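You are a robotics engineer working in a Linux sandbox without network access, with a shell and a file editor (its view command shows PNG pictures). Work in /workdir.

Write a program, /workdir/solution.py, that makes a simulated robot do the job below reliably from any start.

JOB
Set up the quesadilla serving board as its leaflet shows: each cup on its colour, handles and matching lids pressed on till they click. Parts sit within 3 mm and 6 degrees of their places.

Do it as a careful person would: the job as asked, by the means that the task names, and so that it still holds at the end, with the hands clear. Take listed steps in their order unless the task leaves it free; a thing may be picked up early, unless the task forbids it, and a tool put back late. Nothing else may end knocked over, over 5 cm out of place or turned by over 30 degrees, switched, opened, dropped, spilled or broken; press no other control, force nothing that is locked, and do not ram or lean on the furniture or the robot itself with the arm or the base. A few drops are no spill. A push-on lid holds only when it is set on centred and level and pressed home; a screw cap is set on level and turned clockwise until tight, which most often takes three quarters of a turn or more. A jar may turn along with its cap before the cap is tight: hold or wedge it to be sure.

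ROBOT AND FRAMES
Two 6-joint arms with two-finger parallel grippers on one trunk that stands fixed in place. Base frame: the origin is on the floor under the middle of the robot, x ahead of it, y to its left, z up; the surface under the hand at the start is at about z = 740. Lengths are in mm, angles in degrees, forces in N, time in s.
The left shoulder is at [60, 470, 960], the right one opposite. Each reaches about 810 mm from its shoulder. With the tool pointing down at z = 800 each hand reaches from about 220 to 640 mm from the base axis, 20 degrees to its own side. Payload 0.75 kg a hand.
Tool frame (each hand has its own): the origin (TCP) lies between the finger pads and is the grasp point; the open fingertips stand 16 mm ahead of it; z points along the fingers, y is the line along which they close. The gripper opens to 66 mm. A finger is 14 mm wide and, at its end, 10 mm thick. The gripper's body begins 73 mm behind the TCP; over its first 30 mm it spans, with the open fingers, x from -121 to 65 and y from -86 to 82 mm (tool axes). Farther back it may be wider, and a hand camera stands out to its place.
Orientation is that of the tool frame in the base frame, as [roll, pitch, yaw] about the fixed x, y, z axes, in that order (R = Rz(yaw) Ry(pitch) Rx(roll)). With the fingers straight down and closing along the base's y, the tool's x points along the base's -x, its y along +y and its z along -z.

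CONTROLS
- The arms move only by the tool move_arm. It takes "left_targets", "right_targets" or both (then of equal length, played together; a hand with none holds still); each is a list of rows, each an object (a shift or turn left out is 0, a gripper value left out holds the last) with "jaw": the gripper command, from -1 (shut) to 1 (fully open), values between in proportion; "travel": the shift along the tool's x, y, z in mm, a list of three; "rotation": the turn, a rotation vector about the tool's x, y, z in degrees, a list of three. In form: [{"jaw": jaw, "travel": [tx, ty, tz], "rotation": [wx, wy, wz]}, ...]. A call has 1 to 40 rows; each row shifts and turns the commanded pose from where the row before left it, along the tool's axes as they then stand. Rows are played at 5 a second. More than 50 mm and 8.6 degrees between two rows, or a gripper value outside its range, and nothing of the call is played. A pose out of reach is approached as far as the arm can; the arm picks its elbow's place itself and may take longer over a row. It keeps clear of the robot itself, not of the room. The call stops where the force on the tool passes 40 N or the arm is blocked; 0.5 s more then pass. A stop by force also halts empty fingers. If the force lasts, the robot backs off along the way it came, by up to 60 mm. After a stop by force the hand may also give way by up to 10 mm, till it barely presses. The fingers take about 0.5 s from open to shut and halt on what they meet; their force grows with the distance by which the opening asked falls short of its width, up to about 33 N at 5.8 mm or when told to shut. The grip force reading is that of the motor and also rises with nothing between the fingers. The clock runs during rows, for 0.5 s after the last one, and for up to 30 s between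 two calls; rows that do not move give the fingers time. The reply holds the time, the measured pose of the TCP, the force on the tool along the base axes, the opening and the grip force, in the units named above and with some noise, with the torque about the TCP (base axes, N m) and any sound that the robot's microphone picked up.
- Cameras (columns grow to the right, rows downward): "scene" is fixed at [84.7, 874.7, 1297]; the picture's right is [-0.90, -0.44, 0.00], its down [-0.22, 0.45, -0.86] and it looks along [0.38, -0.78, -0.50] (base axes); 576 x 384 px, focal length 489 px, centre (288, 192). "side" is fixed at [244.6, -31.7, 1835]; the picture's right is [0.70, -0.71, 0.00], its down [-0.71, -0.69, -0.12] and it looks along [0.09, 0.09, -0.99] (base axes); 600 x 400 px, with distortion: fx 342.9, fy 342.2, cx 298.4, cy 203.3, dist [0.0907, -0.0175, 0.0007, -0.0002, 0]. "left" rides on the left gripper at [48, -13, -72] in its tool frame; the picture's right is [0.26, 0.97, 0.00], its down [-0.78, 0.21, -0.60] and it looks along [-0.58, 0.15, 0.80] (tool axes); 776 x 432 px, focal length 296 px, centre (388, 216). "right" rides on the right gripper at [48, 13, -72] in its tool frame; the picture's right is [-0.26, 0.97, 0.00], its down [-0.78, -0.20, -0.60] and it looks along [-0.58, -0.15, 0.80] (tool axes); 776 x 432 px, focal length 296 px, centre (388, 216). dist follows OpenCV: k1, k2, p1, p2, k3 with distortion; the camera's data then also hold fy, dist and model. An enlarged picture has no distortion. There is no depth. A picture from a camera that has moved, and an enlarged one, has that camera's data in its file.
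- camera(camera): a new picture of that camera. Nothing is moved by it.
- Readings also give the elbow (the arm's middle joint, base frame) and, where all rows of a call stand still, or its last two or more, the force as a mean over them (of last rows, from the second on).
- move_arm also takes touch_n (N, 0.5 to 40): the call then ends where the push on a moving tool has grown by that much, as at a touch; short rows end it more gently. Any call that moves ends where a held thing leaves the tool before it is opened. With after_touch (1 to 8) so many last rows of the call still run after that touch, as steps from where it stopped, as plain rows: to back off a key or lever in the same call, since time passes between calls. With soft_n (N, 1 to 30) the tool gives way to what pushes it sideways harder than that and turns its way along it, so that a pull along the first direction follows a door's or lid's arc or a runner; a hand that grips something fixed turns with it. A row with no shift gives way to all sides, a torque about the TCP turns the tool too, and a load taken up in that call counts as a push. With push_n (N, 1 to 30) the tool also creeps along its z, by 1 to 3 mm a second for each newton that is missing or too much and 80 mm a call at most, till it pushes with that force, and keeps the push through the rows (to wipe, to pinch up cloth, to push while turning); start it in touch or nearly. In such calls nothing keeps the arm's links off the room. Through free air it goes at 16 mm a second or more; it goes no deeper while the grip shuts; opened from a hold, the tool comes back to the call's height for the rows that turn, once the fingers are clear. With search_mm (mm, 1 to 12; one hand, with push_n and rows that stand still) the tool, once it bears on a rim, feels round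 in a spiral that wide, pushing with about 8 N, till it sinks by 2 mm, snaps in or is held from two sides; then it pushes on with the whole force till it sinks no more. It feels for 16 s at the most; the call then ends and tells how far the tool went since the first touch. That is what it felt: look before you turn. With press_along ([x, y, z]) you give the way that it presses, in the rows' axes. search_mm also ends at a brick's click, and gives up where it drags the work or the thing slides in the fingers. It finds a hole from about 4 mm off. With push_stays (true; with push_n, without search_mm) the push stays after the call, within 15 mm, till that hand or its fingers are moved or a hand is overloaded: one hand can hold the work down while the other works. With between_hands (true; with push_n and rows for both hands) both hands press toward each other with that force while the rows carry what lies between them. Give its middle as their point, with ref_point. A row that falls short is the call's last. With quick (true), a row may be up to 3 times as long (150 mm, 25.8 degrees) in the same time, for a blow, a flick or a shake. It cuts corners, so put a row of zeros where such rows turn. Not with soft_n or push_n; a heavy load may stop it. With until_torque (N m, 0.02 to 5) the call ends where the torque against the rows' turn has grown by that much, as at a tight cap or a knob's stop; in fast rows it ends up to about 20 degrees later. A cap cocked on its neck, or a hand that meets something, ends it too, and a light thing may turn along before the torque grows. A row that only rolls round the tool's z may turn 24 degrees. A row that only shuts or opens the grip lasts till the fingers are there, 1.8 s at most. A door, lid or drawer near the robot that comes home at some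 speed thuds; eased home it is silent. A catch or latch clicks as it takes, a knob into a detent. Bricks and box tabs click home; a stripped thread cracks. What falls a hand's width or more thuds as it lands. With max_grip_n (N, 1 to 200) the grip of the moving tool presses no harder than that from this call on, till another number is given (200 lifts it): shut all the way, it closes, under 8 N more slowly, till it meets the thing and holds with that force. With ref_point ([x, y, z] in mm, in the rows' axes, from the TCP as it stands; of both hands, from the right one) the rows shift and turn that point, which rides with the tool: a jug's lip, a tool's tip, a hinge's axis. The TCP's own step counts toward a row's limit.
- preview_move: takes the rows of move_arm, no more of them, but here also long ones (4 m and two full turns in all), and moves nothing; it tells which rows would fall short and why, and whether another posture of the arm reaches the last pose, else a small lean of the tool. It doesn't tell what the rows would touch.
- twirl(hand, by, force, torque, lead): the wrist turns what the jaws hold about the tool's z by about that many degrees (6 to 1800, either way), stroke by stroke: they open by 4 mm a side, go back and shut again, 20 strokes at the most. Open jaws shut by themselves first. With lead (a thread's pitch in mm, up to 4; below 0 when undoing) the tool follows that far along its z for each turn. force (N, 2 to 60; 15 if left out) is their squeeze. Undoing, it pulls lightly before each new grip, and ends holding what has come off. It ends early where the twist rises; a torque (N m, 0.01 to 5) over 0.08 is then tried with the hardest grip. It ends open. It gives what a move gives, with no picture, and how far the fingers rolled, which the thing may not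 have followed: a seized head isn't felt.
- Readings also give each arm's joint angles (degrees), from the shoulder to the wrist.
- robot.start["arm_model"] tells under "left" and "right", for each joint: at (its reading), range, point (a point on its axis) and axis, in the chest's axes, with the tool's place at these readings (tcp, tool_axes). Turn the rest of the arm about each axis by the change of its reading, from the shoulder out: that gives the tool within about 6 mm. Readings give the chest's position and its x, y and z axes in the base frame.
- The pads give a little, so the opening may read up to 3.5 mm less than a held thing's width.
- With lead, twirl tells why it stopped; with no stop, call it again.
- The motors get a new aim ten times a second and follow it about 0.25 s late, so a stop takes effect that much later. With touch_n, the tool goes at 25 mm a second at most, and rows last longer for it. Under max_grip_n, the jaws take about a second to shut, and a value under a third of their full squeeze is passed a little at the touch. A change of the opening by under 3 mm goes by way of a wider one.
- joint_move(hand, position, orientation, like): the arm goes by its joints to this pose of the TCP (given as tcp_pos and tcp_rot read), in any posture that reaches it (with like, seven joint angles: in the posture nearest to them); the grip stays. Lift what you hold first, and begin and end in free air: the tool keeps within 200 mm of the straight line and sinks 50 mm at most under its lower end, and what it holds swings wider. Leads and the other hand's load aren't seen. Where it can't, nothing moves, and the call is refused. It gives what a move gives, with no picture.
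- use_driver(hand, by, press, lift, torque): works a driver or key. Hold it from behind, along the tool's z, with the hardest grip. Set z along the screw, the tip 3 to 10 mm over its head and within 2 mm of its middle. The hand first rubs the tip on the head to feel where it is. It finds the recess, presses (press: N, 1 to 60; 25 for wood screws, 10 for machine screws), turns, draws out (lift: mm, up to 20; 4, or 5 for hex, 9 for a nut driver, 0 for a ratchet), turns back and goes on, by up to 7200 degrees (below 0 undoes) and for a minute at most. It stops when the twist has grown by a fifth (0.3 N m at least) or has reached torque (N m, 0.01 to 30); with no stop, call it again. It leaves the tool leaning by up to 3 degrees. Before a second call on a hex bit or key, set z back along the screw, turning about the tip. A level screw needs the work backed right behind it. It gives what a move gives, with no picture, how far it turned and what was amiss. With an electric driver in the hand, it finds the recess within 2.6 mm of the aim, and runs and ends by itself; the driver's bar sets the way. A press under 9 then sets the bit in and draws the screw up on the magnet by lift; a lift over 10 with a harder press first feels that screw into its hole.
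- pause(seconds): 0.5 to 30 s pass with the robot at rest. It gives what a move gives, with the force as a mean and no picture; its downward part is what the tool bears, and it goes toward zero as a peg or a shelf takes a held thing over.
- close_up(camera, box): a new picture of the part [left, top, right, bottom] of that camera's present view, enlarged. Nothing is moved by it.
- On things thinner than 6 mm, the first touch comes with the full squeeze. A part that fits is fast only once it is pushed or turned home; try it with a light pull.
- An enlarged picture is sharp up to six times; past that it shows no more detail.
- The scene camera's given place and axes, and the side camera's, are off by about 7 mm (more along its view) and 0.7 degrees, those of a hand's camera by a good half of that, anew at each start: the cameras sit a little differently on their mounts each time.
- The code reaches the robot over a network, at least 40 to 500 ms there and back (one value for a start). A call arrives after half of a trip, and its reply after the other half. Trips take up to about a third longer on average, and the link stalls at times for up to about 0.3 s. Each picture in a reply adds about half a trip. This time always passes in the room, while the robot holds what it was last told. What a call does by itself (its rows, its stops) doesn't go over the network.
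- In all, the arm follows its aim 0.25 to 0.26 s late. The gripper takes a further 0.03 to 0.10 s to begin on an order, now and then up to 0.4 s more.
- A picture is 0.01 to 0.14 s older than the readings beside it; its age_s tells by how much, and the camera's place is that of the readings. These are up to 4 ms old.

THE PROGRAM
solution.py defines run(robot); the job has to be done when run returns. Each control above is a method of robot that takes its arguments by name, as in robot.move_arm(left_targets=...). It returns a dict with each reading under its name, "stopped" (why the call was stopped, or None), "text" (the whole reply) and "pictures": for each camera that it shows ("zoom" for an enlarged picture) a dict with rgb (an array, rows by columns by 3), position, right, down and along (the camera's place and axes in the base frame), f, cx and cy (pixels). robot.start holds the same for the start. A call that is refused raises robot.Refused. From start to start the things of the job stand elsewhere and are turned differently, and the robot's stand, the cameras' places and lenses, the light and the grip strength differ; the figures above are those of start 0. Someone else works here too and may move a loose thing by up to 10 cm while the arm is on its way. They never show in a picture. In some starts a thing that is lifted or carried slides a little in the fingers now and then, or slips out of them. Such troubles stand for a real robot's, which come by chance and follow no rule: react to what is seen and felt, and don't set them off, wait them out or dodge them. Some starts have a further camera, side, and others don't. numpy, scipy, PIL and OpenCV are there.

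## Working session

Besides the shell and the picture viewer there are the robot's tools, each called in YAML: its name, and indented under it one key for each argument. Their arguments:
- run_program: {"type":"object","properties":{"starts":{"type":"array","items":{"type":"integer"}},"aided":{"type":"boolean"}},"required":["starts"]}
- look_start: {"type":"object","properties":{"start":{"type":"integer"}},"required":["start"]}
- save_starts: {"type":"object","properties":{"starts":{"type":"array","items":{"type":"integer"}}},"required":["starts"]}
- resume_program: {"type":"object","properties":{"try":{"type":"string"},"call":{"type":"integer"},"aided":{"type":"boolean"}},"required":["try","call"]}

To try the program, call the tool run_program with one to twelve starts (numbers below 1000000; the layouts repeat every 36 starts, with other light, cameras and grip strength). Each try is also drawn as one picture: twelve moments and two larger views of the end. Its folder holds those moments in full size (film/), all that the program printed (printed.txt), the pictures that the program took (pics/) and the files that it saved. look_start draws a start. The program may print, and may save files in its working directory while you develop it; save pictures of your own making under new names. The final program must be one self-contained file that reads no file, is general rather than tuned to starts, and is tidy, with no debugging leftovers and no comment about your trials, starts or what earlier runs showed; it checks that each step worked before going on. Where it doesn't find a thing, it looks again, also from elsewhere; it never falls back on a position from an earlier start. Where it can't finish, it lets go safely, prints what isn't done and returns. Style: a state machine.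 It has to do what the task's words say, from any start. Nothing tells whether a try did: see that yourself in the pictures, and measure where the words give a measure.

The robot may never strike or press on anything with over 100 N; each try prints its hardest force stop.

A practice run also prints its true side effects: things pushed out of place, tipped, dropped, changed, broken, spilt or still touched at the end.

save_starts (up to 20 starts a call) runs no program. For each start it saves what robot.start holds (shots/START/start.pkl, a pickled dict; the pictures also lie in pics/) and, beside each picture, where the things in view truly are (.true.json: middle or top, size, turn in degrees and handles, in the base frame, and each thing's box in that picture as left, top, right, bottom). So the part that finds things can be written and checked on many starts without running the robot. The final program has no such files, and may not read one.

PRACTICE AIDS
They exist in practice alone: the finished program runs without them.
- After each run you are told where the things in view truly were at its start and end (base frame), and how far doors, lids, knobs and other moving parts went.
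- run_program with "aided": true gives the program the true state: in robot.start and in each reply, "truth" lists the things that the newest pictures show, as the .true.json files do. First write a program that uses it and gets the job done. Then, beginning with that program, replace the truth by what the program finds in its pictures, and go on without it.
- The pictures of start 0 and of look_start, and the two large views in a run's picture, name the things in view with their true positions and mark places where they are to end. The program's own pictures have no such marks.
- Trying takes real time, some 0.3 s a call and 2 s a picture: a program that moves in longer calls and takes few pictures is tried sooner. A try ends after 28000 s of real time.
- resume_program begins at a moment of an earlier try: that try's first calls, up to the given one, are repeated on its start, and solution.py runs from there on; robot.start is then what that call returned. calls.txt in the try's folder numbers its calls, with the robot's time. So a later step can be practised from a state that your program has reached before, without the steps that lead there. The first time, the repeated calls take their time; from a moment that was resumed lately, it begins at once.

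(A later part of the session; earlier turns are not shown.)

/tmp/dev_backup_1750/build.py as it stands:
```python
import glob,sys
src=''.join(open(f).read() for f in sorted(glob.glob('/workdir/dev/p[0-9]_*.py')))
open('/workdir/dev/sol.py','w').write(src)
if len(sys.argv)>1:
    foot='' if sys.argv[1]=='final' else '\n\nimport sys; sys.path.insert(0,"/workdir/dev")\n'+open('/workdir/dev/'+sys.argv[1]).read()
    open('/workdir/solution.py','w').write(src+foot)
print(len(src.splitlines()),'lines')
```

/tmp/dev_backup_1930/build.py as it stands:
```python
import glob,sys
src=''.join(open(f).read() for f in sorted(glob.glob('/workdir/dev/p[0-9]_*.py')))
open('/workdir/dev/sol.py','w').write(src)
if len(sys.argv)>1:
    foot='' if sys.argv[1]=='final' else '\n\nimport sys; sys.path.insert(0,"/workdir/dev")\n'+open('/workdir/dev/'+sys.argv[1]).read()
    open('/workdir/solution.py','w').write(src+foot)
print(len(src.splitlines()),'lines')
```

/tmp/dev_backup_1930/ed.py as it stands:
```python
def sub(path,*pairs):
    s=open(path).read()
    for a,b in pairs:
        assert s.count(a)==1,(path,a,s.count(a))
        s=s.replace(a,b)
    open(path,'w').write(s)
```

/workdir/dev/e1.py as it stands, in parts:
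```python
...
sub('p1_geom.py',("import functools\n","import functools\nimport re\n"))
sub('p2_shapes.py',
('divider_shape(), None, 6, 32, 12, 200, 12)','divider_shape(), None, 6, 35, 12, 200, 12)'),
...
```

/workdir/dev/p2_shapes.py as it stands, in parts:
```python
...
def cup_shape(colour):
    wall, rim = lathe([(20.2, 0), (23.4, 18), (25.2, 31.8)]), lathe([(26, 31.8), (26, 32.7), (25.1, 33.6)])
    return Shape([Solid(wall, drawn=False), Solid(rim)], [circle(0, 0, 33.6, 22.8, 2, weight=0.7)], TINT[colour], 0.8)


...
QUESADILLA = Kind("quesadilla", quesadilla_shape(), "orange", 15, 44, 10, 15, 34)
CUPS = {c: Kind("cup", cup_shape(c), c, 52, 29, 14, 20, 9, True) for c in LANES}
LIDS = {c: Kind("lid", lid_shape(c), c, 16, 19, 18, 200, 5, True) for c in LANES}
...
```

```bash
cd /workdir/dev; cat p3_seeing.py; cat x1.py rec.py devlog.py lg.sh
```

```text
# ---------------------------------------------------------------- finding things

class Plan:
    """A level grid over a part of the table, onto which views are laid."""

    def __init__(self, x0, x1, y0, y1, cell):
        self.cell, self.corner = cell, np.array([x0, y0], float)
        self.y, self.x = np.mgrid[y0:y1:cell, x0:x1:cell]

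    def lay(self, view, image, z):
        """The image as it lies on the plane at height z, and where that plane is in sight."""
        points = np.stack([self.x, self.y, z + 0 * self.x], -1)
        pixels = view.project(points).astype(np.float32)
        ahead = (points - view.eye) @ view.frame[:3, 2] > 30
        free = cv2.remap(view.free, pixels, None, cv2.INTER_NEAREST, borderValue=0) * ahead
        return cv2.remap(image, pixels, None, cv2.INTER_LINEAR, borderMode=cv2.BORDER_REPLICATE), free.astype(np.float32)

    def correlate(self, maps, points, weights, yaw):
        """For each place of a turned pattern of points: the sum of the maps under them, with their weights."""
        cells = np.rint(apply(turn(2, yaw), points)[:, :2] / self.cell).astype(int)
        half = np.abs(cells).max()
        total = 0
        for image, weight in zip(maps, weights):
            kernel = np.zeros((2 * half + 1, 2 * half + 1), np.float32)
            np.add.at(kernel, (cells[:, 1] + half, cells[:, 0] + half), weight)
            total = total + cv2.filter2D(image, -1, kernel, borderType=cv2.BORDER_CONSTANT)
        return total

    def peaks(self, scores, yaws, z, count, apart):
        """The best poses in a stack of score maps, one for each yaw."""
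        scores = np.array(scores)
        best, found = scores.max(0), []
        for _ in range(count):
            row, column = np.unravel_index(best.argmax(), best.shape)
            x, y = self.x[row, column], self.y[row, column]
            found.append((float(best[row, column]), flat(x, y, z, yaws[scores[:, row, column].argmax()])))
            best[np.hypot(self.x - x, self.y - y) < apart] = -np.inf
        return found


def sweep_board(view, plan, yaws, marks):
    """Poses at which the board's marks match the slopes of brightness and redness in a view."""
    image, free = plan.lay(view, view.smooth(1.0), BOARD_Z - 2)
    image, free = cv2.GaussianBlur(image, (0, 0), 1.0), cv2.erode(free, np.ones((3, 3)))
    maps = []
    for channel in (0, 1):
        slope = [cv2.Sobel(image[..., channel], -1, *order) / 8 for order in ((1, 0), (0, 1))]
        maps += [s / (np.hypot(*slope) + 0.05) * free for s in slope]
    scores = []
    for yaw in yaws:
        inward = apply(turn(2, yaw), marks[:, 6:9])
        weights = [inward[:, axis] * marks[:, 9 + channel] * marks[:, 12] for channel in (0, 1) for axis in (0, 1)]
        scores.append(plan.correlate(maps, marks[:, :3], weights, yaw) / marks[:, 12].sum())
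    return plan.peaks(scores, yaws, BOARD_Z, 4, 20)


def about(frame, T, sigma):
    """Nudges of T that amount to nudges of another frame with the given standard deviations."""
    D = inv(frame) @ T
    R, p = D[:3, :3].T, D[:3, 3]
    swing = np.cross(np.eye(3), p).T * RAD
    return np.block([[R, R @ swing], [np.zeros((3, 3)), R]]) * np.asarray(sigma, float)


class Calibration:
    """What turns one arm's readings into true poses: joint offsets, a last small nudge, the camera's mount."""

    SPREAD = np.array([1.5, 1.5, 1.5, 2.5, 2.5, 2.5, 1.0, 1.0, 1.0, 0.3, 0.3, 0.3])

    def __init__(self, hand):
        self.hand, self.values, self.mount = hand, np.zeros(12), nominal_mount(hand)

    def true(self, reading, values=None):
        values = self.values if values is None else values
        return nudge(forward(self.hand, inverse(self.hand, reading) + values[:6]), values[6:])

    def reading(self, true):
        return forward(self.hand, inverse(self.hand, true @ inv(nudge(np.eye(4), self.values[6:]))) - self.values[:6])

    def view(self, picture, hand_shape):
        reading = camera_frame(picture) @ inv(nominal_mount(self.hand))
        tool = self.true(reading)
        view = View(picture, tool @ self.mount, [(hand_shape, tool)])
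        view.reading, view.tool = reading, tool
        return view

    def fit_mount(self, picture, opening):
        """Finds the camera's place on the hand from the fingers' outline."""
        nominal = nominal_mount(self.hand)
        fit = track([View(picture, nominal)], fingers(opening, True), np.eye(4), [4, 3, 4, 0.35, 0.35, 0.35])
        if fit.support > 0.65:
            self.mount = inv(fit.T) @ nominal
        return fit.support > 0.65


class Sighting:
    """The board's pose in a hand's tool frame, at a reading of that arm."""

    def __init__(self, calibration, view, fit):
        self.calibration, self.reading, self.board = calibration, view.reading, inv(view.tool) @ fit.T
        noise = about(view.tool, fit.T, [0.4, 0.4, 0.4, 0.12, 0.12, 0.12])
        covariance = np.linalg.inv(fit.information + 1e-4 * np.eye(6)) + noise @ noise.T
        self.whiten = np.linalg.cholesky(np.linalg.inv(covariance)).T


def calibrate(calibrations, sightings, board):
    """Adjusts both arms and the board's place to all sightings; returns the board and each sighting's misfit."""
    def misfits(x):
        placed = flat(x[0], x[1], BOARD_Z, x[2])
        values = {c: x[3 + 12 * i:15 + 12 * i] for i, c in enumerate(calibrations)}
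        return np.array([s.whiten @ offset(s.calibration.true(s.reading, values[s.calibration]) @ s.board, placed)
                         for s in sightings])

    spread = np.tile(Calibration.SPREAD, len(calibrations))
    start = np.concatenate([[board[0, 3], board[1, 3], yaw_of(board)]] + [c.values for c in calibrations])
    x = least_squares(lambda x: np.r_[misfits(x).ravel(), x[3:] / spread], start, xtol=1e-5, ftol=1e-5).x
    for i, calibration in enumerate(calibrations):
        calibration.values = x[3 + 12 * i:15 + 12 * i]
    return flat(x[0], x[1], BOARD_Z, x[2]), np.sqrt((misfits(x) ** 2).mean(1))


def ramp(value, zero, one):
    return np.clip((value - zero) / (one - zero), 0, 1)


def colours(view):
    """How well each pixel fits each of the things' colours, judged against the table's colour in that view."""
    if not view.classes:
        features = view.smooth(0.8)
        laid, free = Plan(280, 720, -520, 480, 6.0).lay(view, features, TABLE_Z)
        sample = laid[free > 0]
        if len(sample) > 100:
            sample = sample[(sample[:, 2] > 0.09) & (np.abs(sample[:, 1] - 0.13) < 0.14)
                            & (sample[:, 0] > 0.8 * np.percentile(sample[:, 0], 85))]
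        table = np.median(sample, 0) if len(sample) > 60 else np.array([1.9, 0.14, 0.2])
        light, red, yellow = (features[..., 0] / table[0]) ** 2, features[..., 1] - table[1], features[..., 2] - table[2]
        pale = ramp(yellow / table[2], -0.25, -0.55) * ramp(red, 0.08, 0.02) * ramp(red, -0.32, -0.24)
        classes = {
            "red": ramp(red, 0.3, 0.45) * ramp(yellow, 0.25, 0.1),
            "green": ramp(red, -0.14, -0.26) * ramp(yellow, -0.1, 0.02),
            "white": pale * ramp(light, 0.5, 0.75) * ramp(yellow, -0.42, -0.32),
            "grey": pale * ramp(light, 1.15, 0.95) * ramp(light, 0.2, 0.3) * ramp(red, -0.03, -0.09),
            "black": ramp(light, 0.45, 0.3) * ramp(np.abs(red + 0.08), 0.2, 0.12) * ramp(yellow, 0.02, -0.06),
            "orange": ramp(yellow / table[2], 0.6, 1.5) * ramp(red, -0.12, -0.04) * ramp(light, 0.25, 0.45),
        }
        view.classes = {name: fits.astype(np.float16) for name, fits in classes.items()}
    return view.classes


def patch(x0, x1, y0, y1, step=4.0):
    return np.array([(x, y, 0) for x in np.arange(x0, x1 + 0.1, step) for y in np.arange(y0, y1 + 0.1, step)])


def bar(x0, x1, y):
    """Points along both sides of a part, from x0 to x1 on either end."""
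    return np.array([(x * sx, y * sy, 0) for x in np.arange(x0, x1 + 0.1, 3) for sx in (1, -1) for sy in (1, -1)])


DISC = np.vstack([ring(6, 6), ring(13, 12), ring(20, 18)])
# For each sort of thing: the yaws to try, and level layers (height, points with its colour, points without).
PATTERNS = {
    "cup": ((0,), [(28, DISC, ring(35, 30))]),
    "lid": ((0,), [(9, DISC, ring(33, 30))]),
    "handle": (range(0, 180, 8), [(35, bar(0, 45, 2), np.vstack([bar(0, 45, 17), bar(60, 66, 2)]))]),
    "quesadilla": (range(0, 180, 8), [(50, bar(0, 20, 1.5), bar(0, 20, 13)), (40, bar(28, 38, 1.5), bar(28, 38, 13)),
                                      (24, bar(44, 50, 1.5), bar(60, 66, 1.5))]),
    "rack": (range(0, 360, 6), [(18, np.vstack([patch(-66, 66, -92, -48), bar(66, 69, 0), bar(66, 69, 20)]),
                                 np.vstack([patch(-70, 70, -108, -104), patch(80, 84, -95, 45), patch(-84, -80, -95, 45),
                                            patch(-70, 70, 56, 60)]))]),
}


def mosaic(views, plan, colour, z):
    """How well the colour fits each cell of a level plane, by the views that see it best."""
    total, weight = 0, 1e-3
    for view in views:
        image, free = plan.lay(view, colours(view)[colour].astype(np.float32), z)
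        height = view.eye[2] - z
        distance = np.sqrt((plan.x - view.eye[0]) ** 2 + (plan.y - view.eye[1]) ** 2 + height ** 2)
        quality = free * (height / distance) ** 4 * (300 / distance) ** 2
        total, weight = total + image * quality, weight + quality
    return (total / weight).astype(np.float32)


def sweep_colour(views, plan, kind, count, floor=TABLE_Z):
    """The poses at which a thing's colour pattern fits best, with their scores."""
    yaws, layers = PATTERNS[kind.name]
    scores = 0
    for z, inside, outside in layers:
        image = mosaic(views, plan, kind.colour, floor + z)
        weights = np.r_[np.full(len(inside), 1 / len(inside)), np.full(len(outside), -1 / len(outside))] / len(layers)
        scores = scores + np.array([plan.correlate([image], np.vstack([inside, outside]), [weights], yaw) for yaw in yaws])
    return plan.peaks(scores, yaws, floor, count, 20)


ARCH = np.insert(ring(1, 80)[2:39, :2], 1, 0, axis=1)


def stripe(views, T, blockers):
    """For each seen point along the filling of a quesadilla at T: how clearly it is yellower than the tortillas."""
    points, found = apply(T, ARCH * (51.6, 0, 50.3)), []
    for view in views:
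        seen = points[((unit(view.eye - points) * (ARCH @ T[:3, :3].T)).sum(1) > 0.25) & view.sees(points, blockers)]
        if len(seen):
            yellow = view.sample(view.project(seen + np.multiply.outer([-6.8, -2, 0, 2, 6.8], T[:3, 1])[:, None]))[..., 2]
            found += list(ramp(yellow[1:4].max(0) - yellow[[0, 4]].max(0), 0.03, 0.12))
    return found


def likeness(a, b, T):
    """How alike two views from a hand show the specks in the filling of a quesadilla, held at T in the first."""
    mask = cv2.polylines(np.zeros_like(a.free), [a.project(apply(T, 50 * ARCH[2:-2])).astype(np.int32)], False, 1, 15)
    mask *= cv2.erode(a.free, np.ones((21, 21)), borderValue=0)
    A, B = (np.ascontiguousarray(view.smooth(1.0)[..., 0]) for view in (a, b))
    specks = cv2.goodFeaturesToTrack(A, 10, 0.08, 9, mask=mask, blockSize=7)
    if specks is None:
        return 1.0
    return np.median([cv2.matchTemplate(B[y - 9:y + 10, x - 9:x + 10], A[y - 7:y + 8, x - 7:x + 8], cv2.TM_CCOEFF_NORMED).max()
                      for x, y in specks.reshape(-1, 2).astype(int)])


def best_views(views, shape, T, count, blockers=()):
    """The views that show most of a shape, most closely and from above."""
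    points = apply(T, shape.corners[::max(1, len(shape.corners) // 24)])

    def worth(view):
        ray = view.eye - points.mean(0)
        return view.sees(points, blockers).mean() ** 3 * (ray[2] / norm(ray)) / max(norm(ray), 150)
    ranked = sorted(((worth(view), i) for i, view in enumerate(views)), reverse=True)[:count]
    return [views[i] for value, i in ranked if value > 0.25 * ranked[0][0] and value > 1e-4]
import rec, devlog
def run(robot):
    robot=rec.Recorder(robot); say=devlog.hook(globals(),robot); J=Job(robot); J.run(); print(robot.n,'calls',round(robot.t))
"dev only: record every call and reply; replay them offline"
import pickle, numpy as np, cv2, os, time
class Recorder:
    def __init__(s,robot):
        s._r=robot; s.start=robot.start; s.Refused=robot.Refused; s.n=0; s.f=open('rec.pkl','wb'); pickle.dump(('start',{},robot.start),s.f); s.t=0; s.truth=None
    def __getattr__(s,name):
        fn=getattr(s._r,name)
        def call(**k):
            t=time.time()
            try: r=fn(**k)
            except s.Refused as e:
                pickle.dump((name,k,str(e)),s.f); s.f.flush(); raise
            s.n+=1; s.t+=time.time()-t
            q=dict(r)
            if r.get('pictures') and r.get('truth'): s.truth=r['truth']
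            if r.get('pictures'): q['pictures']={c:{**p,'rgb':cv2.imencode('.png',p['rgb'],[cv2.IMWRITE_PNG_COMPRESSION,1])[1]} for c,p in r['pictures'].items()}
            pickle.dump((name,k,q),s.f); s.f.flush(); return r
        return call
def load(path):
    out=[]
    with open(os.path.join(path,'rec.pkl'),'rb') as f:
        while True:
            try: out.append(pickle.load(f))
            except EOFError: return out
def unpack(r):
    if isinstance(r,dict) and r.get('pictures'):
        r=dict(r); r['pictures']={c:{**p,'rgb':p['rgb'] if p['rgb'].ndim==3 else cv2.imdecode(p['rgb'],1)} for c,p in r['pictures'].items()}
    return r
class End(BaseException): pass
class Replay:
    class Refused(Exception): pass
    def __init__(s,path,stop=10**9):
        s.log=load(path); s.start=s.log[0][2]; s.n=0; s.i=0; s.stop=stop
    def __getattr__(s,name):
        def call(**k):
            s.i+=1
            if s.i>=len(s.log) or s.n>=s.stop: raise End('end of record')
            nm,kk,r=s.log[s.i]
            if nm!=name or set(kk)!=set(k): raise End(f'diverged at {s.n+1}: {name} {list(k)} vs {nm} {list(kk)}')
            if isinstance(r,str): raise s.Refused(r)
            s.n+=1; return unpack(r)
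        return call
"dev only: logging hooks, applied to the solution's globals"
import numpy as np, cv2, os, dbg, types, time, builtins, pickle
np.set_printoptions(suppress=True,precision=1,linewidth=220,floatmode='fixed')
def hook(g,robot,pics=True):
    S=types.SimpleNamespace(**g); Arm,World,Job=g['Arm'],g['World'],g['Job']
    os.makedirs('dbg',exist_ok=True); log=open('log.txt','w'); st={'quiet':0}
    def say(*a): print(robot.n,*a,file=log,flush=True)
    def pr(*a): say('!!',*a); builtins.print(robot.n,*a)
    g['say']=say; g['print']=pr
    follow=Arm.follow
    def f(s,poses,*a,**k):
        try: return follow(s,poses,*a,**k)
        finally:
            T=s.tool; W=poses[-1]
            say('move',s.hand[0],len(poses),W[:3,3],'err',T[:3,3]-W[:3,3],'%.1f'%S.norm(S.rotvec(T@S.inv(W))),'Fz',s.reply[s.hand+'_contact_force'][2],'op',s.opening,sound(s.reply))
    Arm.follow=f
    def sound(r):
        t=[l for l in r['text'].split('\n') if not l.startswith(('left_','right_','time_s','chest')) and l.strip() and 'joints allow' not in l]
        return ' | '.join(t).replace('; the commanded pose is now the measured one','').replace('tool went since the first touch','went').replace('it sank and bears again, or is held from two sides','sank')[:300]
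    play=Arm.play
    def p(s,rows,**k):
        r=play(s,rows,**k)
        if k: say('play',' '.join('%s=%s'%(a,b) for a,b in k.items() if a!='press_along'),s.tool[:3,3],'op',s.opening,'grip',s.reply[s.hand+'_grip_force'],'F',np.array(s.reply[s.hand+'_contact_force']),sound(s.reply))
        return r
    Arm.play=p
    fit=World.fit; cnt=[0]
    def w(s,views,thing,T,sigma,*a,**k):
        r=fit(s,views,thing,T,sigma,*a,**k)
        if st['quiet']: return r
        cnt[0]+=1
        say('fit',cnt[0],thing.kind.title,'sup %.2f seen %.0f share %.2f'%(r.support,r.seen,r.share),'d',S.offset(T,r.T),'at',r.T[:3,3])
        if pics:
            im=np.hstack([dbg.draw(S,v,[(s.shape(thing),r.T,s.blockers(thing,r.T))]+([(S.fingers(round(thing.carrier.opening),True),views[0].tool)] if v is not views[0] and isinstance(thing.carrier,Arm) else [])) for v in views[:2]]); cv2.putText(im,'%d #%d %s %.2f'%(robot.n,cnt[0],thing.kind.title,r.support),(5,425),0,.6,(0,255,0),2)
            cv2.imwrite('dbg/%03d.jpg'%cnt[0],im)
        return r
    World.fit=w
    track=g['track']
    def tr(views,shape,T,sigma,*a,**k):
        r=track(views,shape,T,sigma,*a,**k)
        if len(shape.corners)==len(S.fingers(10,True).corners): say('fingers sup %.2f seen %.0f'%(r.support,r.seen),S.offset(T,r.T))
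        return r
    g['track']=tr
    spot=World.spot
    def sp(s,views,plan,thing,*a):
        st['quiet']+=1
        try: r=spot(s,views,plan,thing,*a)
        finally: st['quiet']-=1
        say('spot',thing.kind.title,' '.join('%.2f(%d,%d,%d)'%(m,T[0,3],T[1,3],S.yaw_of(T)) for m,T in r[:7])); return r
    World.spot=sp
    look=Arm.look; snaps=open('snaps.pkl','wb')
    def lk(s):
        v=look(s); J=st.get('job')
        if J:
            W=J.world; allt=[W.board,W.rack]+W.parts
            pickle.dump(dict(n=robot.n,hand=s.hand,frame=v.frame,tool=v.tool,op=s.opening,state=st['state'],part=allt.index(J.part) if J.part else -1,truth=getattr(robot,'truth',None),cal=(s.calibration.values,s.calibration.mount),
              things=[(t.kind.title,t.T.copy() if t.located else None,'table' if t.carrier is None else 'hand' if isinstance(t.carrier,Arm) else t.carrier.kind.name) for t in allt]),snaps); snaps.flush()
        return v
    Arm.look=lk
    known={}
    def true_offset(seat):
        T=getattr(robot,'truth',None); T=T['things'] if isinstance(T,dict) else T or []
        for t in T:
            if t['name']=='serving board': known['B']=S.flat(*t['centre'][:2],764,t['yaw'])
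        if 'B' not in known or not seat.located: return ''
        B=known['B']; B=B if abs((S.yaw_of(B)-S.yaw_of(seat.carrier.T)+180)%360-180)<90 else B@S.turn(2,180)
        B=S.flat(*B[:3,3],S.yaw_of(B)); P=B@seat.local@S.shift(z=seat.kind.height/2)
        c=[t for t in T if seat.kind.name in t['name'] and S.norm(np.array(t['centre'])-P[:3,3])<25]
        return 'TRUE %s yaw %.0f tilt %s'%(S.apply(S.inv(P),c[0]['centre']),(c[0]['yaw']-S.yaw_of(B)+90)%180-90,c[0]['tilt']) if c else ''
    step=Job.step
    def stp(s,state):
        n=st['state']=state.name; st['job']=s
        if n=='APPROACH': say('=====',s.part.kind.title,'from',s.part.T[:3,3],'to',s.seat.local[:2,3],'' if s.seat is s.goal else 'RELAY',s.carry.hand,'cost %.1f lean %.0f open %.0f'%(s.carry.cost,180-S.lean_of(s.carry.held),s.carry.grip.opening))
        elif n=='RELEASE': say('--',n,'height %.1f'%s.height(),'off',(s.arm.load.T-s.target())[:2,3])
        elif n!='CHOOSE': say('--',n)
        before=list(s.unchecked); was=s.arm.load and s.arm.load.local
        r=step(s,state)
        if n=='SHOW': say('shown',s.arm.load.kind.title,S.offset(was,s.arm.load.local))
        for part,seat in before if n=='CHECK' else ():
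            if (part,seat) not in s.unchecked: say('checked',part.kind.title,min((S.offset(seat.local@S.turn(2,a),part.local) for a in (0,180)),key=lambda e:S.norm(e[3:]) if not part.kind.round else 0) if part.located else 'LOST','ok' if seat.part else 'NOT OK' if seat is s.goal else '-',true_offset(seat))
        return r
    Job.step=stp
    return say
#!/bin/bash
# lg.sh RUN [from to]: short log, or the full log between two call numbers
d=$(ls -d /workdir/runs/$1* /tmp/mock/$1 2>/dev/null|head -1)
if [ -z "$2" ]; then grep -e '=====' -e 'play push' -e '!!' -e 'RELEASE' -e heard -e 'out of reach' -e checked -e shown -e 'spot' $d/log.txt | sed -e 's/ | stopped in row . (.* hand)//' -e 's/play push_n=/P/' -e 's/ search_mm=/s/' -e 's/ grip [0-9.]*//' -e 's/the \(left\|right\) went:/went/' -e 's/  */ /g' | cut -c1-170
else awk -v a=$2 -v b=$3 '$1>=a && $1<=b' $d/log.txt | sed 's/  */ /g' | cut -c1-220; fi
```

```bash
cd /workdir/dev; cat > e.py <<'E'
from ed import sub
sub('p2_shapes.py',('cup_shape(c), c, 52, 29,','cup_shape(c), c, 52, 26,'))
E
python e.py; python build.py x1.py; ls ../runs | tail -8; du -sh ../runs; df -h /workdir | tail -1
```

```text
1905 lines
020_start7
020_start8
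021_start10
021_start11
021_start12
021_start18
021_start19
021_start8
3.6G	../runs
/dev/vda        252G  5.5G   76G   7% /
```

run_program:
  starts: [36,37,38,39,40,41,42,43]
  aided: true

```text
start 36: the program ran to its end; ended at 1482 s after 844 calls; force stops 0; side effects: none; picture: runs/022_start36/film.png
truly, at the start (base frame, mm): serving board middle [411.0, 115.0, 757.0], turned -90.0 degrees; divider middle [377.0, 464.0, 769.0], turned -87.0 degrees; divider middle [379.0, 434.0, 769.0], turned -87.0 degrees; divider middle [380.0, 404.0, 769.0], turned -87.0 degrees; divider middle [382.0, 374.0, 769.0], turned -87.0 degrees; divider middle [384.0, 344.0, 769.0], turned -87.0 degrees; dip spoon middle [298.0, 449.0, 786.0], turned -87.0 degrees; dip spoon middle [300.0, 399.0, 786.0], turned -87.0 degrees; dip spoon middle [303.0, 349.0, 786.0], turned -87.0 degrees; toasted quesadilla middle [582.0, 441.0, 770.0], turned -100.0 degrees; toasted quesadilla middle [575.0, 408.0, 770.0], turned -100.0 degrees; toasted quesadilla middle [569.0, 375.0, 770.0], turned -100.0 degrees; toasted quesadilla middle [632.0, 104.0, 766.0], turned 169.0 degrees; salsa cup middle [529.0, -165.0, 757.0], turned -138.0 degrees; sour cream cup middle [424.0, -180.0, 757.0], turned 140.0 degrees; guacamole cup middle [301.0, -278.0, 757.0], turned 14.0 degrees
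truly, at the end (base frame, mm): serving board middle [412.0, 116.0, 757.0], turned -90.0 degrees; divider middle [412.0, 200.0, 775.0], turned -90.0 degrees; divider middle [413.0, 229.0, 775.0], turned -91.0 degrees; divider middle [412.0, 171.0, 775.0], turned -90.0 degrees; divider middle [412.0, 142.0, 775.0], turned -90.0 degrees; divider middle [411.0, 113.0, 775.0], turned -90.0 degrees; dip spoon middle [474.0, 11.0, 790.0], turned -90.0 degrees; dip spoon middle [349.0, 11.0, 790.0], turned -90.0 degrees; dip spoon middle [412.0, 11.0, 790.0], turned -91.0 degrees; toasted quesadilla middle [551.0, 304.0, 762.0], turned -109.0 degrees; toasted quesadilla middle [410.0, 156.0, 790.0], turned -90.0 degrees; toasted quesadilla middle [412.0, 127.0, 790.0], turned -91.0 degrees; toasted quesadilla middle [412.0, 214.0, 790.0], turned -91.0 degrees; salsa cup middle [348.0, 63.0, 772.0], turned -124.0 degrees; sour cream cup middle [412.0, 63.0, 772.0], turned 73.0 degrees; guacamole cup middle [474.0, 62.0, 772.0], turned -78.0 degrees
601 SHOW: the left arm did not get there: stopped in row 13 (left hand): the held thing left the tool; the commanded pose is now the measured one
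843 Not done: a quesadilla is not in its place.
844 844 calls 1208

start 37: the program ran to its end; ended at 1503 s after 820 calls; force stops 0; side effects: none; picture: runs/022_start37/film.png
truly, at the start (base frame, mm): serving board middle [389.0, -75.0, 757.0], turned -86.0 degrees; divider middle [367.0, 263.0, 769.0], turned -83.0 degrees; divider middle [371.0, 233.0, 769.0], turned -83.0 degrees; divider middle [374.0, 204.0, 769.0], turned -83.0 degrees; divider middle [378.0, 174.0, 769.0], turned -83.0 degrees; divider middle [381.0, 144.0, 769.0], turned -83.0 degrees; dip spoon middle [289.0, 244.0, 786.0], turned -83.0 degrees; dip spoon middle [295.0, 194.0, 786.0], turned -83.0 degrees; dip spoon middle [301.0, 144.0, 786.0], turned -83.0 degrees; toasted quesadilla middle [465.0, 224.0, 766.0], turned 0.0 degrees; toasted quesadilla middle [591.0, 87.0, 766.0], turned 87.0 degrees; toasted quesadilla middle [556.0, 182.0, 770.0], turned -93.0 degrees; toasted quesadilla middle [554.0, 148.0, 770.0], turned -93.0 degrees; salsa cup middle [466.0, -403.0, 757.0], turned -32.0 degrees; sour cream cup middle [591.0, -103.0, 757.0], turned 26.0 degrees; guacamole cup middle [453.0, -311.0, 757.0], turned -36.0 degrees
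truly, at the end (base frame, mm): serving board middle [389.0, -73.0, 757.0], turned -85.0 degrees; divider middle [389.0, -77.0, 775.0], turned -85.0 degrees; divider middle [387.0, -48.0, 775.0], turned 95.0 degrees; divider middle [384.0, -19.0, 775.0], turned 95.0 degrees; divider middle [382.0, 10.0, 775.0], turned -85.0 degrees; divider middle [380.0, 39.0, 775.0], turned -85.0 degrees; dip spoon middle [336.0, -183.0, 790.0], turned 95.0 degrees; dip spoon middle [394.0, -174.0, 790.0], turned -101.0 degrees; dip spoon middle [461.0, -172.0, 790.0], turned -85.0 degrees; toasted quesadilla middle [388.0, -62.0, 790.0], turned -85.0 degrees; toasted quesadilla middle [381.0, 24.0, 790.0], turned 95.0 degrees; toasted quesadilla middle [385.0, -33.0, 790.0], turned -85.0 degrees; toasted quesadilla middle [384.0, -5.0, 790.0], turned -85.0 degrees; salsa cup middle [331.0, -131.0, 772.0], turned 4.0 degrees; sour cream cup middle [395.0, -127.0, 772.0], turned 132.0 degrees; guacamole cup middle [457.0, -121.0, 772.0], turned -15.0 degrees
386 APPROACH: the green lid is not where it was
614 INSERT: the spoon seems to have moved in the fingers
820 820 calls 1224

start 38: the program ran to its end; ended at 1929 s after 1097 calls; force stops 0; side effects: none; picture: runs/022_start38/film.png
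truly, at the start (base frame, mm): serving board middle [381.0, -93.0, 757.0], turned -88.0 degrees; divider middle [381.0, 258.0, 769.0], turned -81.0 degrees; divider middle [385.0, 228.0, 769.0], turned -81.0 degrees; divider middle [390.0, 199.0, 769.0], turned -81.0 degrees; divider middle [395.0, 169.0, 769.0], turned -81.0 degrees; divider middle [399.0, 139.0, 769.0], turned -81.0 degrees; dip spoon middle [303.0, 236.0, 786.0], turned -81.0 degrees; dip spoon middle [311.0, 187.0, 786.0], turned -81.0 degrees; dip spoon middle [319.0, 137.0, 786.0], turned -81.0 degrees; toasted quesadilla middle [586.0, 220.0, 770.0], turned -93.0 degrees; toasted quesadilla middle [528.0, -12.0, 766.0], turned 1.0 degrees; toasted quesadilla middle [497.0, 162.0, 766.0], turned 4.0 degrees; toasted quesadilla middle [581.0, 118.0, 770.0], turned -93.0 degrees; salsa cup middle [420.0, -402.0, 757.0], turned 147.0 degrees; sour cream cup middle [699.0, -349.0, 757.0], turned 46.0 degrees; guacamole cup middle [501.0, -520.0, 757.0], turned 111.0 degrees
truly, at the end (base frame, mm): serving board middle [381.0, -93.0, 757.0], turned -88.0 degrees; divider middle [381.0, -97.0, 775.0], turned 92.0 degrees; divider middle [381.0, -69.0, 775.0], turned 92.0 degrees; divider middle [379.0, -40.0, 775.0], turned 92.0 degrees; divider middle [378.0, -10.0, 775.0], turned -88.0 degrees; divider middle [378.0, 18.0, 775.0], turned -88.0 degrees; dip spoon middle [321.0, -201.0, 790.0], turned -88.0 degrees; dip spoon middle [384.0, -198.0, 790.0], turned -89.0 degrees; dip spoon middle [447.0, -197.0, 790.0], turned -88.0 degrees; toasted quesadilla middle [380.0, -54.0, 790.0], turned -88.0 degrees; toasted quesadilla middle [378.0, 5.0, 790.0], turned -88.0 degrees; toasted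 quesadilla middle [380.0, -82.0, 790.0], turned -88.0 degrees; toasted quesadilla middle [380.0, -24.0, 790.0], turned -88.0 degrees; salsa cup middle [321.0, -149.0, 772.0], turned 179.0 degrees; sour cream cup middle [383.0, -146.0, 772.0], turned -143.0 degrees; guacamole cup middle [446.0, -145.0, 772.0], turned 142.0 degrees
385 APPROACH: the white lid is not where it was
459 GRASP: the hand does not get to the spoon
491 INSERT: the spoon does not go down into its place
738 INSERT: the spoon seems to have moved in the fingers
973 INSERT: the quesadilla does not go down into its place
1097 1097 calls 1640

start 39: the program ran to its end; ended at 1501 s after 836 calls; force stops 0; side effects: none; picture: runs/022_start39/film.png
truly, at the start (base frame, mm): serving board middle [395.0, -80.0, 757.0], turned -90.0 degrees; divider middle [392.0, 251.0, 769.0], turned -87.0 degrees; divider middle [394.0, 221.0, 769.0], turned -87.0 degrees; divider middle [396.0, 191.0, 769.0], turned -87.0 degrees; divider middle [397.0, 161.0, 769.0], turned -87.0 degrees; divider middle [399.0, 131.0, 769.0], turned -87.0 degrees; dip spoon middle [313.0, 236.0, 786.0], turned -87.0 degrees; dip spoon middle [316.0, 186.0, 786.0], turned -87.0 degrees; dip spoon middle [319.0, 136.0, 786.0], turned -87.0 degrees; toasted quesadilla middle [570.0, -40.0, 766.0], turned -28.0 degrees; toasted quesadilla middle [663.0, 225.0, 766.0], turned -140.0 degrees; toasted quesadilla middle [515.0, 173.0, 770.0], turned -95.0 degrees; toasted quesadilla middle [587.0, 60.0, 766.0], turned -62.0 degrees; salsa cup middle [459.0, -341.0, 757.0], turned 105.0 degrees; sour cream cup middle [595.0, -172.0, 757.0], turned -111.0 degrees; guacamole cup middle [305.0, -281.0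, 757.0], turned -7.0 degrees
truly, at the end (base frame, mm): serving board middle [395.0, -80.0, 757.0], turned -90.0 degrees; divider middle [395.0, -84.0, 775.0], turned -90.0 degrees; divider middle [395.0, -56.0, 775.0], turned 90.0 degrees; divider middle [395.0, -26.0, 775.0], turned 90.0 degrees; divider middle [395.0, 2.0, 775.0], turned -90.0 degrees; divider middle [394.0, 31.0, 775.0], turned -90.0 degrees; dip spoon middle [332.0, -186.0, 790.0], turned 91.0 degrees; dip spoon middle [394.0, -185.0, 790.0], turned -89.0 degrees; dip spoon middle [458.0, -185.0, 790.0], turned -91.0 degrees; toasted quesadilla middle [394.0, -69.0, 790.0], turned -90.0 degrees; toasted quesadilla middle [393.0, -12.0, 790.0], turned -90.0 degrees; toasted quesadilla middle [393.0, -40.0, 790.0], turned -91.0 degrees; toasted quesadilla middle [393.0, 17.0, 790.0], turned -90.0 degrees; salsa cup middle [333.0, -135.0, 772.0], turned 133.0 degrees; sour cream cup middle [395.0, -135.0, 772.0], turned -6.0 degrees; guacamole cup middle [458.0, -134.0, 772.0], turned -25.0 degrees
277 APPROACH: the red cup is not where it was
602 ALIGN: the quesadilla seems to have moved in the fingers
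616 ALIGN: the quesadilla seems to have moved in the fingers
630 ALIGN: the quesadilla seems to have moved in the fingers
646 ALIGN: the quesadilla seems to have moved in the fingers
664 ALIGN: the quesadilla seems to have moved in the fingers
682 ALIGN: the quesadilla seems to have moved in the fingers
836 836 calls 1190

start 40: the program ran to its end; ended at 1278 s after 718 calls; force stops 0; side effects: none; picture: runs/022_start40/film.png
truly, at the start (base frame, mm): serving board middle [386.0, 115.0, 757.0], turned -92.0 degrees; divider middle [382.0, 452.0, 769.0], turned -97.0 degrees; divider middle [378.0, 423.0, 769.0], turned -97.0 degrees; divider middle [374.0, 393.0, 769.0], turned -97.0 degrees; divider middle [371.0, 363.0, 769.0], turned -97.0 degrees; divider middle [367.0, 333.0, 769.0], turned -97.0 degrees; dip spoon middle [301.0, 453.0, 786.0], turned -97.0 degrees; dip spoon middle [295.0, 403.0, 786.0], turned -97.0 degrees; dip spoon middle [289.0, 354.0, 786.0], turned -97.0 degrees; toasted quesadilla middle [523.0, 439.0, 770.0], turned -88.0 degrees; toasted quesadilla middle [695.0, 416.0, 766.0], turned 111.0 degrees; toasted quesadilla middle [531.0, 234.0, 766.0], turned 179.0 degrees; toasted quesadilla middle [656.0, 228.0, 766.0], turned -7.0 degrees; salsa cup middle [569.0, 66.0, 757.0], turned 132.0 degrees; sour cream cup middle [418.0, -124.0, 757.0], turned 50.0 degrees; guacamole cup middle [295.0, -120.0, 757.0], turned 125.0 degrees
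truly, at the end (base frame, mm): serving board middle [386.0, 116.0, 757.0], turned -92.0 degrees; divider middle [389.0, 199.0, 775.0], turned -92.0 degrees; divider middle [390.0, 228.0, 775.0], turned -92.0 degrees; divider middle [388.0, 170.0, 775.0], turned -92.0 degrees; divider middle [387.0, 141.0, 775.0], turned -92.0 degrees; divider middle [386.0, 112.0, 775.0], turned -92.0 degrees; dip spoon middle [320.0, 13.0, 790.0], turned 88.0 degrees; dip spoon middle [382.0, 10.0, 790.0], turned -92.0 degrees; dip spoon middle [444.0, 9.0, 790.0], turned -92.0 degrees; toasted quesadilla middle [385.0, 127.0, 790.0], turned -92.0 degrees; toasted quesadilla middle [387.0, 185.0, 790.0], turned -92.0 degrees; toasted quesadilla middle [387.0, 156.0, 790.0], turned -92.0 degrees; toasted quesadilla middle [390.0, 213.0, 790.0], turned -92.0 degrees; salsa cup middle [321.0, 65.0, 772.0], turned 159.0 degrees; sour cream cup middle [384.0, 63.0, 772.0], turned 109.0 degrees; guacamole cup middle [447.0, 61.0, 772.0], turned -164.0 degrees
131 INSERT: the divider does not go down into its place
183 INSERT: the divider does not go down into its place
718 718 calls 1043

start 41: the program ran to its end; ended at 1223 s after 722 calls; force stops 0; side effects: none; picture: runs/022_start41/film.png
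truly, at the start (base frame, mm): serving board middle [398.0, 77.0, 757.0], turned -89.0 degrees; divider middle [425.0, 416.0, 769.0], turned -86.0 degrees; divider middle [428.0, 386.0, 769.0], turned -86.0 degrees; divider middle [430.0, 356.0, 769.0], turned -86.0 degrees; divider middle [432.0, 326.0, 769.0], turned -86.0 degrees; divider middle [434.0, 296.0, 769.0], turned -86.0 degrees; dip spoon middle [346.0, 400.0, 786.0], turned -86.0 degrees; dip spoon middle [350.0, 350.0, 786.0], turned -86.0 degrees; dip spoon middle [354.0, 300.0, 786.0], turned -86.0 degrees; toasted quesadilla middle [550.0, 386.0, 770.0], turned -90.0 degrees; toasted quesadilla middle [608.0, 196.0, 766.0], turned 35.0 degrees; toasted quesadilla middle [263.0, 160.0, 766.0], turned 3.0 degrees; toasted quesadilla middle [550.0, 284.0, 770.0], turned -90.0 degrees; salsa cup middle [414.0, -264.0, 757.0], turned 56.0 degrees; sour cream cup middle [553.0, -56.0, 757.0], turned 97.0 degrees; guacamole cup middle [350.0, -178.0, 757.0], turned 66.0 degrees
truly, at the end (base frame, mm): serving board middle [398.0, 77.0, 757.0], turned -89.0 degrees; divider middle [397.0, 73.0, 775.0], turned -89.0 degrees; divider middle [397.0, 102.0, 775.0], turned -89.0 degrees; divider middle [398.0, 131.0, 775.0], turned -89.0 degrees; divider middle [397.0, 160.0, 775.0], turned -89.0 degrees; divider middle [397.0, 189.0, 775.0], turned -89.0 degrees; dip spoon middle [462.0, -27.0, 790.0], turned -89.0 degrees; dip spoon middle [336.0, -29.0, 790.0], turned -89.0 degrees; dip spoon middle [400.0, -29.0, 790.0], turned -88.0 degrees; toasted quesadilla middle [398.0, 89.0, 790.0], turned -89.0 degrees; toasted quesadilla middle [397.0, 175.0, 790.0], turned 91.0 degrees; toasted quesadilla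 middle [397.0, 146.0, 790.0], turned 91.0 degrees; toasted quesadilla middle [397.0, 118.0, 790.0], turned -89.0 degrees; salsa cup middle [336.0, 23.0, 772.0], turned 153.0 degrees; sour cream cup middle [399.0, 24.0, 772.0], turned 83.0 degrees; guacamole cup middle [462.0, 25.0, 772.0], turned -8.0 degrees
158 INSERT: the divider does not go down into its place
367 INSERT: the red lid did not click
722 722 calls 1069

start 42: the program ran to its end; ended at 1603 s after 877 calls; force stops 0; side effects: none; picture: runs/022_start42/film.png
truly, at the start (base frame, mm): serving board middle [412.0, 18.0, 757.0], turned -92.0 degrees; divider middle [380.0, 356.0, 769.0], turned -89.0 degrees; divider middle [380.0, 326.0, 769.0], turned -89.0 degrees; divider middle [380.0, 296.0, 769.0], turned -89.0 degrees; divider middle [381.0, 266.0, 769.0], turned -89.0 degrees; divider middle [381.0, 236.0, 769.0], turned -89.0 degrees; dip spoon middle [300.0, 345.0, 786.0], turned -89.0 degrees; dip spoon middle [300.0, 295.0, 786.0], turned -89.0 degrees; dip spoon middle [301.0, 245.0, 786.0], turned -89.0 degrees; toasted quesadilla middle [648.0, 121.0, 766.0], turned -149.0 degrees; toasted quesadilla middle [645.0, 284.0, 770.0], turned -92.0 degrees; toasted quesadilla middle [491.0, 287.0, 766.0], turned 173.0 degrees; toasted quesadilla middle [563.0, -66.0, 766.0], turned 153.0 degrees; salsa cup middle [483.0, -227.0, 757.0], turned 77.0 degrees; sour cream cup middle [298.0, -335.0, 757.0], turned -52.0 degrees; guacamole cup middle [311.0, -206.0, 757.0], turned -152.0 degrees
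truly, at the end (base frame, mm): serving board middle [411.0, 17.0, 757.0], turned -93.0 degrees; divider middle [416.0, 128.0, 775.0], turned -93.0 degrees; divider middle [415.0, 99.0, 775.0], turned -93.0 degrees; divider middle [413.0, 41.0, 775.0], turned -93.0 degrees; divider middle [414.0, 70.0, 775.0], turned -93.0 degrees; divider middle [411.0, 13.0, 775.0], turned -93.0 degrees; dip spoon middle [469.0, -91.0, 790.0], turned -94.0 degrees; dip spoon middle [406.0, -89.0, 790.0], turned -93.0 degrees; dip spoon middle [342.0, -85.0, 790.0], turned -93.0 degrees; toasted quesadilla middle [416.0, 114.0, 790.0], turned -92.0 degrees; toasted quesadilla middle [412.0, 56.0, 790.0], turned -93.0 degrees; toasted quesadilla middle [410.0, 28.0, 790.0], turned -93.0 degrees; toasted quesadilla middle [413.0, 84.0, 790.0], turned -92.0 degrees; salsa cup middle [346.0, -33.0, 772.0], turned 104.0 degrees; sour cream cup middle [408.0, -37.0, 772.0], turned -129.0 degrees; guacamole cup middle [471.0, -39.0, 772.0], turned -80.0 degrees
102 INSERT: the handle did not click
125 INSERT: the handle did not click
480 INSERT: the spoon does not go down into its place
877 877 calls 1304

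start 43: the program ran to its end; ended at 1584 s after 952 calls; force stops 0; side effects: s half2 broken; picture: runs/022_start43/film.png
truly, at the start (base frame, mm): serving board middle [388.0, 127.0, 757.0], turned -87.0 degrees; divider middle [413.0, 448.0, 769.0], turned -93.0 degrees; divider middle [412.0, 418.0, 769.0], turned -93.0 degrees; divider middle [410.0, 388.0, 769.0], turned -93.0 degrees; divider middle [408.0, 358.0, 769.0], turned -93.0 degrees; divider middle [407.0, 328.0, 769.0], turned -93.0 degrees; dip spoon middle [333.0, 442.0, 786.0], turned -93.0 degrees; dip spoon middle [330.0, 392.0, 786.0], turned -93.0 degrees; dip spoon middle [327.0, 342.0, 786.0], turned -93.0 degrees; toasted quesadilla middle [565.0, 441.0, 770.0], turned -90.0 degrees; toasted quesadilla middle [564.0, 407.0, 770.0], turned -90.0 degrees; toasted quesadilla middle [564.0, 373.0, 770.0], turned -90.0 degrees; toasted quesadilla middle [648.0, 362.0, 766.0], turned -177.0 degrees; salsa cup middle [488.0, -141.0, 757.0], turned 32.0 degrees; sour cream cup middle [581.0, -22.0, 757.0], turned -6.0 degrees; guacamole cup middle [306.0, -132.0, 757.0], turned -131.0 degrees
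truly, at the end (base frame, mm): serving board middle [388.0, 127.0, 757.0], turned -87.0 degrees; divider middle [389.0, 123.0, 775.0], turned -87.0 degrees; divider middle [387.0, 152.0, 775.0], turned -87.0 degrees; divider middle [386.0, 181.0, 775.0], turned -87.0 degrees; divider middle [384.0, 210.0, 775.0], turned -86.0 degrees; divider middle [382.0, 239.0, 775.0], turned -87.0 degrees; dip spoon middle [331.0, 18.0, 790.0], turned -84.0 degrees; dip spoon middle [394.0, 22.0, 790.0], turned -86.0 degrees; dip spoon middle [458.0, 26.0, 790.0], turned -86.0 degrees; toasted quesadilla middle [388.0, 138.0, 790.0], turned -87.0 degrees; toasted quesadilla middle [387.0, 166.0, 790.0], turned -87.0 degrees; toasted quesadilla middle [383.0, 197.0, 790.0], turned -87.0 degrees; toasted quesadilla middle [384.0, 225.0, 790.0], turned 92.0 degrees; salsa cup middle [329.0, 70.0, 772.0], turned 34.0 degrees; sour cream cup middle [392.0, 74.0, 772.0], turned -17.0 degrees; guacamole cup middle [455.0, 78.0, 772.0], turned -63.0 degrees
158 INSERT: the divider does not go down into its place
208 INSERT: the divider does not go down into its place
337 ALIGN: the white cup seems to have moved in the fingers
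374 GRASP: the hand does not get to the green cup
952 952 calls 1332
```

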